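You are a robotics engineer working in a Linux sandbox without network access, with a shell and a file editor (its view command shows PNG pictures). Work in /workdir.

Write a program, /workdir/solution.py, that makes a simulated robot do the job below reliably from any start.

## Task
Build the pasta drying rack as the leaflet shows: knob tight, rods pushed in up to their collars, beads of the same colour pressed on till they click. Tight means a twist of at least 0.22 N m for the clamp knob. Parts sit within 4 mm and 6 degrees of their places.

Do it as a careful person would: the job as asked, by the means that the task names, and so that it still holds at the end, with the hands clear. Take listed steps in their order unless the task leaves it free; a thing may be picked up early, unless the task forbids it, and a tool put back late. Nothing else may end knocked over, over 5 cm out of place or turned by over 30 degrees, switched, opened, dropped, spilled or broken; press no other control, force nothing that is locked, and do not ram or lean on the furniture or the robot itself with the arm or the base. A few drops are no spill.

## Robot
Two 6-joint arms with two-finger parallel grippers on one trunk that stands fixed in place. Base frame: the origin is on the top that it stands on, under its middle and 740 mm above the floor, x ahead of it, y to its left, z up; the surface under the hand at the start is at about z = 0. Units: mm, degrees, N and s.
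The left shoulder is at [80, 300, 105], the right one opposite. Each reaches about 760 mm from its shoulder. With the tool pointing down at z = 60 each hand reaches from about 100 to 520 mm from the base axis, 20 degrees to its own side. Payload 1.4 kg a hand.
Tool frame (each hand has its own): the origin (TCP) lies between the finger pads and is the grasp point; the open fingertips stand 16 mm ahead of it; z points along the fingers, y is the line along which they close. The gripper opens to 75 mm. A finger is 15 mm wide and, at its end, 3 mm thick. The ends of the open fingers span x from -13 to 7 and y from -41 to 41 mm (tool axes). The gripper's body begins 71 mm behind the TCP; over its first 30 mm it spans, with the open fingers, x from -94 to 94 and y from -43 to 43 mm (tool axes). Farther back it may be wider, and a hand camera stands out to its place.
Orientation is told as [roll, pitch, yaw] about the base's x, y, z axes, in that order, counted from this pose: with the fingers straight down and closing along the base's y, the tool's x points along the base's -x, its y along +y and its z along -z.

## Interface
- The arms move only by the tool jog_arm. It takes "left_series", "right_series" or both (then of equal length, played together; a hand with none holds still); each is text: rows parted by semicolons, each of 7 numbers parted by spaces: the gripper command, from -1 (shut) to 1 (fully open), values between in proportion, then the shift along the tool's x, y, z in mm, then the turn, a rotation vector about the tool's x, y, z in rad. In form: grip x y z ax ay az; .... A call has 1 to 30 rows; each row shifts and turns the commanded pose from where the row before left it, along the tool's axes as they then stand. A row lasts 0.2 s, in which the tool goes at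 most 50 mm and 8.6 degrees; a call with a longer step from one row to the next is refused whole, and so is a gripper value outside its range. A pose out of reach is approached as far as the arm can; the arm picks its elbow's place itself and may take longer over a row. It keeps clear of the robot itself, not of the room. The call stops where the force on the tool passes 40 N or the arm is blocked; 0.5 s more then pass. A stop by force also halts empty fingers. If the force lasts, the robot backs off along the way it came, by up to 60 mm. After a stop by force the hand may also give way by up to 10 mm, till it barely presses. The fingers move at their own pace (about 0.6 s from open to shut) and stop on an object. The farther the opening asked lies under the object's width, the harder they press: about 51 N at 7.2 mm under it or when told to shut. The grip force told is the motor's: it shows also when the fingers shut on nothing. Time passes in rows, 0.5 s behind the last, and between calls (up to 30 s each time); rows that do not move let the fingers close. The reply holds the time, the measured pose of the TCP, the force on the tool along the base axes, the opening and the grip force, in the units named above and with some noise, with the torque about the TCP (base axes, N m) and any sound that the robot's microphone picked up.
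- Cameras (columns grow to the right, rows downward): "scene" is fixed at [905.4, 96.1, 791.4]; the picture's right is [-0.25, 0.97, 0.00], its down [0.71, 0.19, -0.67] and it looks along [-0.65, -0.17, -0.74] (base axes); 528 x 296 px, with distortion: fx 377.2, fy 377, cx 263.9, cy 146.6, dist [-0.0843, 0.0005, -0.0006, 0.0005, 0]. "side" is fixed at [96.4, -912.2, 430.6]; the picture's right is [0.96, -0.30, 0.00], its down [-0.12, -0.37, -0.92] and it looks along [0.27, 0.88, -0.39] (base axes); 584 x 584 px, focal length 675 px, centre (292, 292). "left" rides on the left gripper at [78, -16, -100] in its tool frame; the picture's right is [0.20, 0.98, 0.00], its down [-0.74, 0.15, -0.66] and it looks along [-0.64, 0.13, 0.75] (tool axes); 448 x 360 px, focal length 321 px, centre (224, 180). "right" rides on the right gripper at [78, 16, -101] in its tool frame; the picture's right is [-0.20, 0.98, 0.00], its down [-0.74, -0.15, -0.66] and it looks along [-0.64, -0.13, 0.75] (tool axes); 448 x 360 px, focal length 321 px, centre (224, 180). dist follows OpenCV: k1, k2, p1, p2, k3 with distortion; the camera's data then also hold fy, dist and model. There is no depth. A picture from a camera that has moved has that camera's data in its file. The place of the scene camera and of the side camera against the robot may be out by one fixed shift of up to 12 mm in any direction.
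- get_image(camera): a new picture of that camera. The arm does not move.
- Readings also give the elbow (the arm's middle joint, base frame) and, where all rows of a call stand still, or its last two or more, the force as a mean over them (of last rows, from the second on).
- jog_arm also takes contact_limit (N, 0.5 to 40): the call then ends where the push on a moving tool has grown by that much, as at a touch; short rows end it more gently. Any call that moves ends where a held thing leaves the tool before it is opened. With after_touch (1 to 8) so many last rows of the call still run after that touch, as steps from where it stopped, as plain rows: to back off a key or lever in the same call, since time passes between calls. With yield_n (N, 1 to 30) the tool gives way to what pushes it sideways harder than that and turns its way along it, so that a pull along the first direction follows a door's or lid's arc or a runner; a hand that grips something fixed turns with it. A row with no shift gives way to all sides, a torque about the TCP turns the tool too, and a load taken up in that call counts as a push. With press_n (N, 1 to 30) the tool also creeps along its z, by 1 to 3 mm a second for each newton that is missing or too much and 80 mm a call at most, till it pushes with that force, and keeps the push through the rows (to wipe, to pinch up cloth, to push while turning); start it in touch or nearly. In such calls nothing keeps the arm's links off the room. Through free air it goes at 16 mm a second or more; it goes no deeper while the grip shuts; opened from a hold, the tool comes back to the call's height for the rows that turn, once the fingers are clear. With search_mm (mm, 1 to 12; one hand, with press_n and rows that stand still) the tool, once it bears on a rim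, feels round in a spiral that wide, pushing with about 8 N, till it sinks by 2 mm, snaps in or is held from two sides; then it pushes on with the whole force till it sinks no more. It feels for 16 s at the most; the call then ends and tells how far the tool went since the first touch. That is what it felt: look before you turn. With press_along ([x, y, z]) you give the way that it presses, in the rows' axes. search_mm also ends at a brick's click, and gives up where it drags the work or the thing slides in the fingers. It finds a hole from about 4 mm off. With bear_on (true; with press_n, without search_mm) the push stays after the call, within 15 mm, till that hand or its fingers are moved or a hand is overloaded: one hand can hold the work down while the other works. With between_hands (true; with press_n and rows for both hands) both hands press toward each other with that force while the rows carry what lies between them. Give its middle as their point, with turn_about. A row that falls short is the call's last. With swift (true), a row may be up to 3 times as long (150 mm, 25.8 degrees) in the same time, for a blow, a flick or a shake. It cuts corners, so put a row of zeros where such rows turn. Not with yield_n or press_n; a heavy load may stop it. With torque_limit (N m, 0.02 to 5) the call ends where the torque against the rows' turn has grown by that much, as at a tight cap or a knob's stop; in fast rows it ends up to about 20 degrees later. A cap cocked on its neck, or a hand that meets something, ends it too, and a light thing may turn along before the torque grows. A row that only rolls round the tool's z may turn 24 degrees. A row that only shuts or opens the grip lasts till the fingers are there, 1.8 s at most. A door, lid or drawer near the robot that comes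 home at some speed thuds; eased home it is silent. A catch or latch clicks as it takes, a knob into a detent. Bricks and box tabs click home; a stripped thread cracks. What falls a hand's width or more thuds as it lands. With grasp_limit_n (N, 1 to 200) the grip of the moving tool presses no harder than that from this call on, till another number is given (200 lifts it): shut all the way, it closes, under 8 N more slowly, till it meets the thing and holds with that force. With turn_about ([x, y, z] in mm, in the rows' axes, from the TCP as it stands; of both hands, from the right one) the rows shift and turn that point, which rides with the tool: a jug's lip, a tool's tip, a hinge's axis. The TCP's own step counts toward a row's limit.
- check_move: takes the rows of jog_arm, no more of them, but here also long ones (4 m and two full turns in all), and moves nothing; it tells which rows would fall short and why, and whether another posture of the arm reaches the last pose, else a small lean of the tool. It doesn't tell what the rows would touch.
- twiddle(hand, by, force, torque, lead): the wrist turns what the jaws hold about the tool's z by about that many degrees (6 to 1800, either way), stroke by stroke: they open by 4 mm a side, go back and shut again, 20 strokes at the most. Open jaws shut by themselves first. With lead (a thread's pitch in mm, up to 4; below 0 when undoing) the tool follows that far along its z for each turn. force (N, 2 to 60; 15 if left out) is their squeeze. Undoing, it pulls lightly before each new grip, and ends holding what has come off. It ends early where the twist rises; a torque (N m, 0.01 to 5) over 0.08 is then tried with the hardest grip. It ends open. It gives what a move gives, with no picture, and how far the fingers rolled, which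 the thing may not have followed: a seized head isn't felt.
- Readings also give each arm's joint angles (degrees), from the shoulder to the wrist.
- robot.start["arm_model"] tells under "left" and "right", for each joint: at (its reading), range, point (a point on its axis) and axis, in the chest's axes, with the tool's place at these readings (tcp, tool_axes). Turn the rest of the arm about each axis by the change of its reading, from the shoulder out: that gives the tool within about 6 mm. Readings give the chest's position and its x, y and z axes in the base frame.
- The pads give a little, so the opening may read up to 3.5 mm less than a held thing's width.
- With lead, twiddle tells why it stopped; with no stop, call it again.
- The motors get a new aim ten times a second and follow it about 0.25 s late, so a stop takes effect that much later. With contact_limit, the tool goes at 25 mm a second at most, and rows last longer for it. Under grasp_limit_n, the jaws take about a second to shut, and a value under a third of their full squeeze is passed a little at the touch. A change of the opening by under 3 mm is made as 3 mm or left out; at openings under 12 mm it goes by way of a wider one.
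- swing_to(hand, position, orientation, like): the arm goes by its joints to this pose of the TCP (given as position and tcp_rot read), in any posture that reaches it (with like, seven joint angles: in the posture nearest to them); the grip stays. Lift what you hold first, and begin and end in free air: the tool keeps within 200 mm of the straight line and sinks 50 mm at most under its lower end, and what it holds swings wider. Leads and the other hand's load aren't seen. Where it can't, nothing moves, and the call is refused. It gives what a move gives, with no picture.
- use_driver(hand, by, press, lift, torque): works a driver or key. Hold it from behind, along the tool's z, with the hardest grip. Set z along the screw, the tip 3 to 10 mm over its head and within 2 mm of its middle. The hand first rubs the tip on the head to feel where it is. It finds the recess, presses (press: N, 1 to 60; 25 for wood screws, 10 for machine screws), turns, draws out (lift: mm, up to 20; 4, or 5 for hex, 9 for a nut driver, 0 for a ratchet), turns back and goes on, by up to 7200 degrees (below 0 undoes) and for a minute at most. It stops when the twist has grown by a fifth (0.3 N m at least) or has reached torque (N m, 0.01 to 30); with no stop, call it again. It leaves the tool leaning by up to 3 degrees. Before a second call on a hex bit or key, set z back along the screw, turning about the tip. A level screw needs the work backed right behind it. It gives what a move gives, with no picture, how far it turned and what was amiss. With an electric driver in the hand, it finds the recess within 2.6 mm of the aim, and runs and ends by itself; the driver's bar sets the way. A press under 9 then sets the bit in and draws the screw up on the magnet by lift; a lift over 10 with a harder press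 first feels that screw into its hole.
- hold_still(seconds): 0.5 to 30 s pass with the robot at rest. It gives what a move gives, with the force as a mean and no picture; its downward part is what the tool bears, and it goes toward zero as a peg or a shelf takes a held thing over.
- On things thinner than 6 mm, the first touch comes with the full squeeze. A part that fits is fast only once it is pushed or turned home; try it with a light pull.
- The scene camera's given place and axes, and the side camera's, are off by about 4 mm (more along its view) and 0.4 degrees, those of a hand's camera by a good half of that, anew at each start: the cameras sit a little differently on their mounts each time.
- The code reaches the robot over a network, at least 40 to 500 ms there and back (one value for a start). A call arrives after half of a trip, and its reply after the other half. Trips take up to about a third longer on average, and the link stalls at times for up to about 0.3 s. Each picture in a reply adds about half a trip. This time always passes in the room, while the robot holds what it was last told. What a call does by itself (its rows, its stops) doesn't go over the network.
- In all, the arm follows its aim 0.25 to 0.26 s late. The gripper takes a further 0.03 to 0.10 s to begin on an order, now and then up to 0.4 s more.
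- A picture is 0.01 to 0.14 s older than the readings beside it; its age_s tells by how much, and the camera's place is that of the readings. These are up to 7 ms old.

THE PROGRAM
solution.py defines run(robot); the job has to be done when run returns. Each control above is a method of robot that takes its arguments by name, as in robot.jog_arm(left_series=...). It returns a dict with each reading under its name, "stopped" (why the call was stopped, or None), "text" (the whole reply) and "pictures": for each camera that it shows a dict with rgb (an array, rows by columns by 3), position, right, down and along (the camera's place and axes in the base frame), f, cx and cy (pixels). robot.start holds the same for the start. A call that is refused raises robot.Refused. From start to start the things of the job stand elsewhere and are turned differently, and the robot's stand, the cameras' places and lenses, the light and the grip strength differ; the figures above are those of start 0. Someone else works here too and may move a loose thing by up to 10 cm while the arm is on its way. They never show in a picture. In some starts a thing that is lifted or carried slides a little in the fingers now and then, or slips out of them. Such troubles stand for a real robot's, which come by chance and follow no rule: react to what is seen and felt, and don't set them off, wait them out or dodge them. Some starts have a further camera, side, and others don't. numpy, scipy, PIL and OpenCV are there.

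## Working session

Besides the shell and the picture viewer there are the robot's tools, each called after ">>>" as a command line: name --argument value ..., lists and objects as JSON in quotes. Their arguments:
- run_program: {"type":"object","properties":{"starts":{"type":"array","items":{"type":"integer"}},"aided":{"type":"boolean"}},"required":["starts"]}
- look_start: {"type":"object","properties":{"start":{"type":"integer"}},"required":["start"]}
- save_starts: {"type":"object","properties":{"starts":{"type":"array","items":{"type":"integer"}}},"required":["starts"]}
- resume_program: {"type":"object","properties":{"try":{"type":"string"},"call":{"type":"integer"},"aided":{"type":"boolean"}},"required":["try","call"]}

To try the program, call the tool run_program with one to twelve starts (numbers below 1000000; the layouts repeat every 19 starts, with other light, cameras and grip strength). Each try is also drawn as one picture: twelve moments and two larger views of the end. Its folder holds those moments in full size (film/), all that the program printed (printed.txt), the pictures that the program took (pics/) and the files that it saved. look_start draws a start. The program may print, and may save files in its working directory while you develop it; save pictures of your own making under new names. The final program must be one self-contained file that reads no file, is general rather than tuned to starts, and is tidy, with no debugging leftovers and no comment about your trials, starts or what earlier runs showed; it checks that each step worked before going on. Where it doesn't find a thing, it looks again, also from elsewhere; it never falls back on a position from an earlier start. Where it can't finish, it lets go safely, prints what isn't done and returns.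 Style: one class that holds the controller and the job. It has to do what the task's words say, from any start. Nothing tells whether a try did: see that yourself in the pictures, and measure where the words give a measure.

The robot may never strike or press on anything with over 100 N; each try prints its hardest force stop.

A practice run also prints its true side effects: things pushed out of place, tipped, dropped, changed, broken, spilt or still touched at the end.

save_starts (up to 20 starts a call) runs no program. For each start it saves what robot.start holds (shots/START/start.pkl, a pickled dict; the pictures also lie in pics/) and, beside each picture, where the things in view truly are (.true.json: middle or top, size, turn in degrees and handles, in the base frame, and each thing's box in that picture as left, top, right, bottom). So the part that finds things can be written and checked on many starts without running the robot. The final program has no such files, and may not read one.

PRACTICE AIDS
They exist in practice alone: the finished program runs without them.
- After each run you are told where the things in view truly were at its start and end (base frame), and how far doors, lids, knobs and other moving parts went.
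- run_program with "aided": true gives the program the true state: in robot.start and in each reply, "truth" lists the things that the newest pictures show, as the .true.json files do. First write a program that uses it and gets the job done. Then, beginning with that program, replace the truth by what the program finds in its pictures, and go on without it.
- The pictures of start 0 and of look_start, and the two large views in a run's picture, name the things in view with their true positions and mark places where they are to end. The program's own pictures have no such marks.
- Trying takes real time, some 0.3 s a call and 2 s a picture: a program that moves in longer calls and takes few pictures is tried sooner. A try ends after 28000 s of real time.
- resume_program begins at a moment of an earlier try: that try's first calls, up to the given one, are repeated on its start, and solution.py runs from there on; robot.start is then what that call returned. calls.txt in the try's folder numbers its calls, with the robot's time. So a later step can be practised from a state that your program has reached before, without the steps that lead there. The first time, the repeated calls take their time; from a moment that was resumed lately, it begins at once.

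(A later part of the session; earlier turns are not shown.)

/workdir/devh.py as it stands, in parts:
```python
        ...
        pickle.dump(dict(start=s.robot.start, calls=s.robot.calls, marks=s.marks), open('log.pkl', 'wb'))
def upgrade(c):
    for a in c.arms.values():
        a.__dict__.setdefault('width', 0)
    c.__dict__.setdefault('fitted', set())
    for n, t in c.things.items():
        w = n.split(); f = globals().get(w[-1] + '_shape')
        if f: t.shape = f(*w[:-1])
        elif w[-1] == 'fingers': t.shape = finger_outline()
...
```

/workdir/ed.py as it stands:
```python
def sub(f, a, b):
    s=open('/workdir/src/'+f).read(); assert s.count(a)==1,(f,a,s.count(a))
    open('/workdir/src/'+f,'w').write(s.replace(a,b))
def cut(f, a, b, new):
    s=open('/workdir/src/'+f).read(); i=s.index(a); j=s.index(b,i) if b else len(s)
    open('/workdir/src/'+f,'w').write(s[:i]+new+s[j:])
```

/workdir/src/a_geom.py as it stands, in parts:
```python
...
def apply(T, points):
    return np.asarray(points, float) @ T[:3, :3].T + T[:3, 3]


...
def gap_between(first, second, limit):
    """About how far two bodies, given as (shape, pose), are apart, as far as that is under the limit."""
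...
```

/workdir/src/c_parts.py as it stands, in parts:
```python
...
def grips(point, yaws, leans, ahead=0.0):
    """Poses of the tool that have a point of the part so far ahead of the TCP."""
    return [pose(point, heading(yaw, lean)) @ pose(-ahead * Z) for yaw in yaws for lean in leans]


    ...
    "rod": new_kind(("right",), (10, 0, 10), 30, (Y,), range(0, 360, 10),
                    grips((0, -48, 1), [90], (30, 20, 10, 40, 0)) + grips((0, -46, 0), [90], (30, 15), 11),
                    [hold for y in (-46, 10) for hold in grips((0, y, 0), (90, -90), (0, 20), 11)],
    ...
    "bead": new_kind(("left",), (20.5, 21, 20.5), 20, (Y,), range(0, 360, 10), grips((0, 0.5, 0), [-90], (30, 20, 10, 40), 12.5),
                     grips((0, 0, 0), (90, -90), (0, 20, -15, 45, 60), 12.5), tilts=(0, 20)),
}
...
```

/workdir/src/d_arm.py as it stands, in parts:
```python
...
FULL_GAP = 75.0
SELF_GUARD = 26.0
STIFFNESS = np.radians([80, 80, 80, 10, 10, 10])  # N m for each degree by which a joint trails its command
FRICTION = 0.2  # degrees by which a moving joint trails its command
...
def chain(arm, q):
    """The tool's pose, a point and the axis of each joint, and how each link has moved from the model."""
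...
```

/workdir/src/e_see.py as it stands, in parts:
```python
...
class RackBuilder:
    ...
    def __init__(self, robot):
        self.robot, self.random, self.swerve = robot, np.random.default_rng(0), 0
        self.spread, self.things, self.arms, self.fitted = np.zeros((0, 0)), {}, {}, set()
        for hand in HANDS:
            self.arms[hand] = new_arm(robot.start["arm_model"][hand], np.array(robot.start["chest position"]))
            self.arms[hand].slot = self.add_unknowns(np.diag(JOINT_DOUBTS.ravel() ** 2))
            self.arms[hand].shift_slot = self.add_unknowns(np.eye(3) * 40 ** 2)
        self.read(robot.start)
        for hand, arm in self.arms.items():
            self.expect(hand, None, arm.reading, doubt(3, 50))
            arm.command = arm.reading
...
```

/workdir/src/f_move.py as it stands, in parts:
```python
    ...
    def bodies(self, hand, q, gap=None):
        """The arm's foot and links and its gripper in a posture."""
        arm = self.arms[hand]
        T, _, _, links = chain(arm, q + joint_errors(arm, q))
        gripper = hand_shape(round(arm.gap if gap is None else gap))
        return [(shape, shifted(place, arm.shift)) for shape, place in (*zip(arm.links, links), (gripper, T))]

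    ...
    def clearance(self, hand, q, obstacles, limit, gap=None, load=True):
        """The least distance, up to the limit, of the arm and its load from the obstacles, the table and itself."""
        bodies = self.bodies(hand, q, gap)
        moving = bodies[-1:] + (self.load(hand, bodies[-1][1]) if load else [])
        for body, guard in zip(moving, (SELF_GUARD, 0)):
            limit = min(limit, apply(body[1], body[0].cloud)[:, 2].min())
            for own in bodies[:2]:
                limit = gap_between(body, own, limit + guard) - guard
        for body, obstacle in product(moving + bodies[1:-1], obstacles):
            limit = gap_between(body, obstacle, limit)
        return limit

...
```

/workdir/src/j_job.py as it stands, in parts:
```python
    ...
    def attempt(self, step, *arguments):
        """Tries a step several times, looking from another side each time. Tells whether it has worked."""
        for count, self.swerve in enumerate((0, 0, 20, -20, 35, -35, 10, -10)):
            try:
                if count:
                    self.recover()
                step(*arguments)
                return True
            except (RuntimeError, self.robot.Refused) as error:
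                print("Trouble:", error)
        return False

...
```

```bash
cd /workdir && python3 - <<'E'
from ed import *
sub('d_arm.py','SELF_GUARD = 26.0\n','SELF_GUARDS = (26.0, 18.5)  # room between a gripper and its own arm: ample, and the least that the robot allows\n')
cut('f_move.py','        for body, guard in zip(moving, (SELF_GUARD','        for body, obstacle in product(','''        T, _, _, links = chain(self.arms[hand], q)
        for own in zip(self.arms[hand].links[:2], links):
            limit = gap_between((bodies[-1][0], T), own, limit + self.guard) - self.guard
        for body in moving:
            limit = min(limit, apply(body[1], body[0].cloud)[:, 2].min())
        for body, own in product(moving[1:], bodies[:2]):
            limit = gap_between(body, own, limit)
''')
sub('e_see.py','''        self.robot, self.random, self.swerve = robot, np.random.default_rng(0), 0
''','''        self.robot, self.random, self.swerve, self.guard = robot, np.random.default_rng(0), 0, SELF_GUARDS[0]
''')
sub('j_job.py','''        """Tries a step several times, looking from another side each time. Tells whether it has worked."""
''','''        """Tries a step several times, from other sides and in tighter postures. Tells whether it has worked."""
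''')
sub('j_job.py','''            try:
                if count:''','''            self.guard = SELF_GUARDS[count > 1]
            try:
                if count:''')
sub('c_parts.py','(30, 20, 10, 40, 0)) + grips((0, -46, 0), [90], (30, 15), 11)','(30, 20, 10, 40, 25, 15, 0)) + grips((0, -46, 0), [90], (30, 20, 10), 11)')
sub('c_parts.py','(0, 20, -15, 45, 60), 12.5)','(0, 20, -15, -25, 45, 60), 12.5)')
E
sed -i 's/^def upgrade(c):/def upgrade(c):\n    c.__dict__.setdefault("guard", 26); c.__dict__.setdefault("swerve", 0)/' devh.py
m(){ for s in "$@"; do timeout 280 python3 t34.py $s 2>&1 | tail -n +2 | tail -4 | cut -c1-200; grep -E "LAID" v/mock$s.txt; done; }; m 11 2 14 > v/o1.txt 2>&1 & m 3 9; wait; cat v/o1.txt
```

```text
Trouble: no hand can move the red bead
Trouble: no hand can move the red bead
3 calls 410 t 764 cpu 131 [249.3  11.1   0. ] y3.7 t0.0 12
   LAID green bead [175. 195.  26.] y-60.0 t0.0 cpu 75
   LAID red bead [280. 195.  26.] y90.0 t0.0 cpu 15
9 calls 401 t 749 cpu 27 [246.6 -32.1   0. ] y6.9 t0.0 12
   LAID beam [420. 195.  29.] y90.0 t0.0 cpu 1
   LAID knob [350.  195.   32.2] y75.0 t90.0 cpu 3
11 calls 374 t 687 cpu 29 [370.6 -90.9   0. ] y4.9 t0.0 12
2 calls 396 t 734 cpu 62 [291.8 -50.2   0. ] y-3.4 t0.0 12
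   LAID blue rod [ 315.  -190.     8.6] y-105.0 t1.3 cpu 3
14 calls 432 t 782 cpu 50 [ 370.8 -100.1    0. ] y-6.0 t0.0 12
   LAID disc [210. 195.   0.] y0.0 t0.0 cpu 3
   LAID blue rod [ 350.  -225.     8.6] y-90.0 t1.3 cpu 4
   LAID green rod [ 245.  -190.     8.6] y-105.0 t1.3 cpu 5
   LAID red rod [ 210.  -225.     8.6] y0.0 t1.3 cpu 6
```

```bash
cd /workdir && ls && wc -l src/*.py && cat mk.sh && cat devh.py
```

```text
__pycache__
cal5.pkl
cal5b.pkl
cr.py
dev.py
devh.py
dims.json
ed.py
ex1.py
ex10.py
ex11.py
ex12.py
ex13.py
ex14.py
ex15.py
ex16.py
ex17.py
ex18.py
ex2.py
ex3.py
ex4.py
ex5.py
ex6.py
ex7.py
ex8.py
ex9.py
ex_head.py
fitdims.py
kin.py
lg.sh
lib.py
mk.sh
mock.py
mont.py
off.py
pics
runs
s_chk.py
sh.py
shapes_dev.py
shots
solution.py
src
src_bak31
st.sh
start0
sv.py
t1.py
t10.py
t11.py
t12.py
t13.py
t14.py
t15.py
t16.py
t17.py
t18.py
t19.py
t2.py
t20.py
t21.py
t22.py
t23.py
t24.py
t25.py
t26.py
t27.py
t28.py
t29.py
t3.py
t30.py
t31.py
t32.py
t33.py
t34.py
t35.py
t4.py
t40.py
t41.py
t42.py
t43.py
t44.py
t5.py
t5b.py
t6.py
t7.py
t8.py
t9.py
v
   329 src/a_geom.py
   184 src/b_vision.py
   235 src/c_parts.py
   118 src/d_arm.py
   296 src/e_see.py
   255 src/f_move.py
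   116 src/g_find.py
   179 src/h_hands.py
   222 src/i_fit.py
   222 src/j_job.py
     4 src/z_run.py
  2160 total
#!/bin/bash
# mk.sh            -> final program;  mk.sh dev [script.py] -> with logging harness
cd /workdir; cat src/[a-z]_*.py > solution.py
if [ "$1" = dev ]; then cat devh.py >> solution.py; [ -n "$2" ] && cat "$2" >> solution.py; fi
python3 -m py_compile solution.py && wc -l solution.py


# ======================= DEV HARNESS =======================
import pickle, time, traceback, os
np.set_printoptions(linewidth=200, suppress=True, precision=2)
class Rec:
    def __init__(s, robot, n0=0):
        s.r = robot; s.start = robot.start; s.Refused = robot.Refused; s.calls = []; s.n = n0; s.truth = {}; s.t = 0; s.see(robot.start)
    def see(s, r):
        tr = r.get('truth') or []
        if isinstance(tr, dict): tr = tr['things']
        for t in tr: s.truth[t['name']] = dict(t, n=s.n)
        s.t = r.get('time', s.t)
    def __getattr__(s, k):
        f = getattr(s.r, k)
        def call(**kw):
            r = f(**kw); s.n += 1; s.see(r); s.calls.append((s.n, k, kw, dict(r))); return r
        return call
LOG = None
def say(*a):
    global LOG
    if LOG is None: LOG = open('log.txt', 'w')
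    print(*a, file=LOG, flush=True)
def fmt(T): return '%s y%.1f t%.1f' % (T[:3, 3].round(1), yaw_of(T), angle(T[:3, 2], Z))
_fit = fit_edges; FITS = []
def fit_edges(*a, **k):
    f = _fit(*a, **k); FITS.append(f); return f
class Dev(RackBuilder):
    marks = {}
    def picture(s, hand):
        v = super().picture(hand); v.n = s.robot.n; say('#%d t%.0f PIC %s' % (v.n, s.robot.t, hand)); return v
    def track(s, view, name, *a, **k):
        FITS.clear(); T0 = inv(view.T) @ s.place(name); W0 = s.place(name); r = super().track(view, name, *a, **k)
        F = [f for f in FITS if f]
        if F:
            f = max(F, key=lambda f: f.match * f.count ** .3); o = offset(W0, f.T)
            s.marks.setdefault(getattr(view, 'n', 0), []).append((name, r, f.edges.pixels.astype(np.float32), f.support.astype(np.float32)))
            if name not in ('tray', 'holder') or not r or np.abs(o[:3]).max() > 2:
                say('    %-12s %s m%.2f n%d d%s %s -> %s' % (name, r, f.match, f.count, o[:3].round(1), np.degrees(o[3:]).round(1), fmt(s.place(name))))
        return r
    def judge(s, views, name, T, give):
        r = super().judge(views, name, T, give); s.worths.append((round(float(r[0]), 2), T[:3, 3].round().astype(int).tolist(), round(yaw_of(T)), round(angle(T[:3, 2], Z)))); return r
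    def advance(s, hand, name, local, probe, aside):
        a = s.off_seat(name); r = super().advance(hand, name, local, probe, aside); say('   ADV', name, probe, r, 'aside', np.round(aside + np.zeros(3), 1), 'from', a.round(1), 'to', s.off_seat(name).round(1)); return r
    def rub(s, hand, name, force):
        a = s.off_seat(name); super().rub(hand, name, force); say('   RUB', name, force, 'from', a.round(1), 'to', s.off_seat(name).round(1))
    def lay_anew(s, name, gives):
        t = time.process_time(); say('   LAY ANEW', name); super().lay_anew(name, gives); say('   LAID', name, fmt(s.place(name)), 'cpu %.0f' % (time.process_time() - t))
    def find(s, view, name, *a, **k):
        t = time.time(); s.worths = []; r = super().find(view, name, *a, **k); say('   find', name, r, '%.1fs' % (time.time() - t), sorted(s.worths)[::-1][:4]); return r
    def drive(s, ways, **o):
        p0 = {h: s.arms[h].true[:3, 3] for h in ways}; r = super().drive(ways, **o)
        known = ('time', 'left', 'right', 'chest')
        extra = [l[:110] for l in r['text'].split('\n') if not l.startswith(known) or 'reach' in l or ' hand' in l]
        for h, poses in ways.items():
            a = s.arms[h]
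            say('#%d t%.0f %s %dr %s d%s at%s dq%s F%s M%s g%.1f %s' % (s.robot.n, s.robot.t, h[0], len(poses), {k: np.round(v, 2).tolist() for k, v in o.items()} or '', (a.true[:3, 3] - p0[h]).round(1), a.true[:3, 3].round(1),
                (s.aimed(h) - a.q).round(1), a.force, r[h + '_moment'], a.gap, ' | '.join(extra)))
        return r
    def truth(s, *names):
        for k, v in s.robot.truth.items():
            if any(all(w in k for w in n.split()) for n in names) and 'holder' not in k: say('      TRUTH', k, v['centre'], 'yaw', v['yaw'], 'tilt', v['tilt'], v['foot_top_z'], '@%d' % v['n'])
    def attempt(s, step, *a):
        tag = '_'.join([step.__name__, *map(str, a)])
        if step.__name__ == 'fit' and 'red bead' in s.fitted: tag = 'check_' + a[0]
        if tag in s.__dict__.setdefault('passed', []): return True
        s.mark(tag); say('=== STEP', tag, 't%.0f cpu%.0f' % (s.robot.t, time.process_time()), time.strftime('%H:%M:%S')); r = super().attempt(step, *a)
        say('=== END', tag, r); s.compare(); s.dump()
        if r: s.passed.append(tag)
        if tag == STOP: raise SystemExit
        return r
    def recover(s):
        say('=== RECOVER'); s.compare(); return super().recover()
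    def compare(s):
        o = []
        for k, v in s.robot.truth.items():
            if k in TRUE_NAMES and v['n'] > s.__dict__.get('compared', -1) and s.things[TRUE_NAMES[k]].local is not None:
                n = TRUE_NAMES[k]; e = apply(s.place(n), s.things[n].shape.centre)
                key = (v['centre'], v['yaw'], v['tilt'])
                if s.__dict__.setdefault('told', {}).get(n) != key or np.abs(e - v['centre']).max() > 3.5:
                    o.append('%s %s y%.0f t%.0f e%s' % (n, np.round(v['centre']).astype(int), v['yaw'], v['tilt'], (e - v['centre']).round().astype(int)))
                s.told[n] = key
        s.compared = s.robot.n; say('      TRUTH', ' | '.join(o))
    def mark(s, tag):
        if not CKS: return
        d = {k: v for k, v in s.__dict__.items() if k != 'robot'}
        pickle.dump((s.robot.n, d), open('ck_%s.pkl' % tag.replace(' ', '_'), 'wb')); say('=== CHECKPOINT', tag, s.robot.n)
    def dump(s):
        for c in s.robot.calls:
            for p in c[3].get('pictures', {}).values():
                if 'rgb' in p and not KEEP: p['jpg'] = cv2.imencode('.jpg', p.pop('rgb'), [1, 95])[1]
        pickle.dump(dict(start=s.robot.start, calls=s.robot.calls, marks=s.marks), open('log.pkl', 'wb'))
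def upgrade(c):
    c.__dict__.setdefault("guard", 26); c.__dict__.setdefault("swerve", 0)
    for a in c.arms.values():
        a.__dict__.setdefault('width', 0)
    c.__dict__.setdefault('fitted', set())
    for n, t in c.things.items():
        w = n.split(); f = globals().get(w[-1] + '_shape')
        if f: t.shape = f(*w[:-1])
        elif w[-1] == 'fingers': t.shape = finger_outline()
def run(robot):
    if RESUME:
        n, d = pickle.load(open(RESUME, 'rb')); c = Dev.__new__(Dev); c.__dict__.update(d); c.robot = Rec(robot, n)
        if 'left_position' in robot.start: c.read(robot.start)
        c.marks = {}; upgrade(c)
    else: c = Dev(Rec(robot))
    try: script(c)
    except BaseException: say(traceback.format_exc()); print(traceback.format_exc()[-700:])
    c.dump(); print('calls', c.robot.n, 'pics', sum(k[1] == 'get_image' for k in c.robot.calls), 'cpu %.0f' % time.process_time())
KEEP = False; RESUME = None; CKS = True; STOP = None
TRUE_NAMES = {'pasta rack base': 'base', 'pasta rack post': 'post', 'pasta rack beam': 'beam', 'clamp disc': 'disc', 'clamp knob': 'knob',
              **{c + ' drying rod': c + ' rod' for c in HOLES}, **{c + ' end bead': c + ' bead' for c in HOLES}}
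_need = need
def need(condition, complaint):
    if not condition: say('!!! FAIL', complaint)
    _need(condition, complaint)
def script(c): c.build()
```

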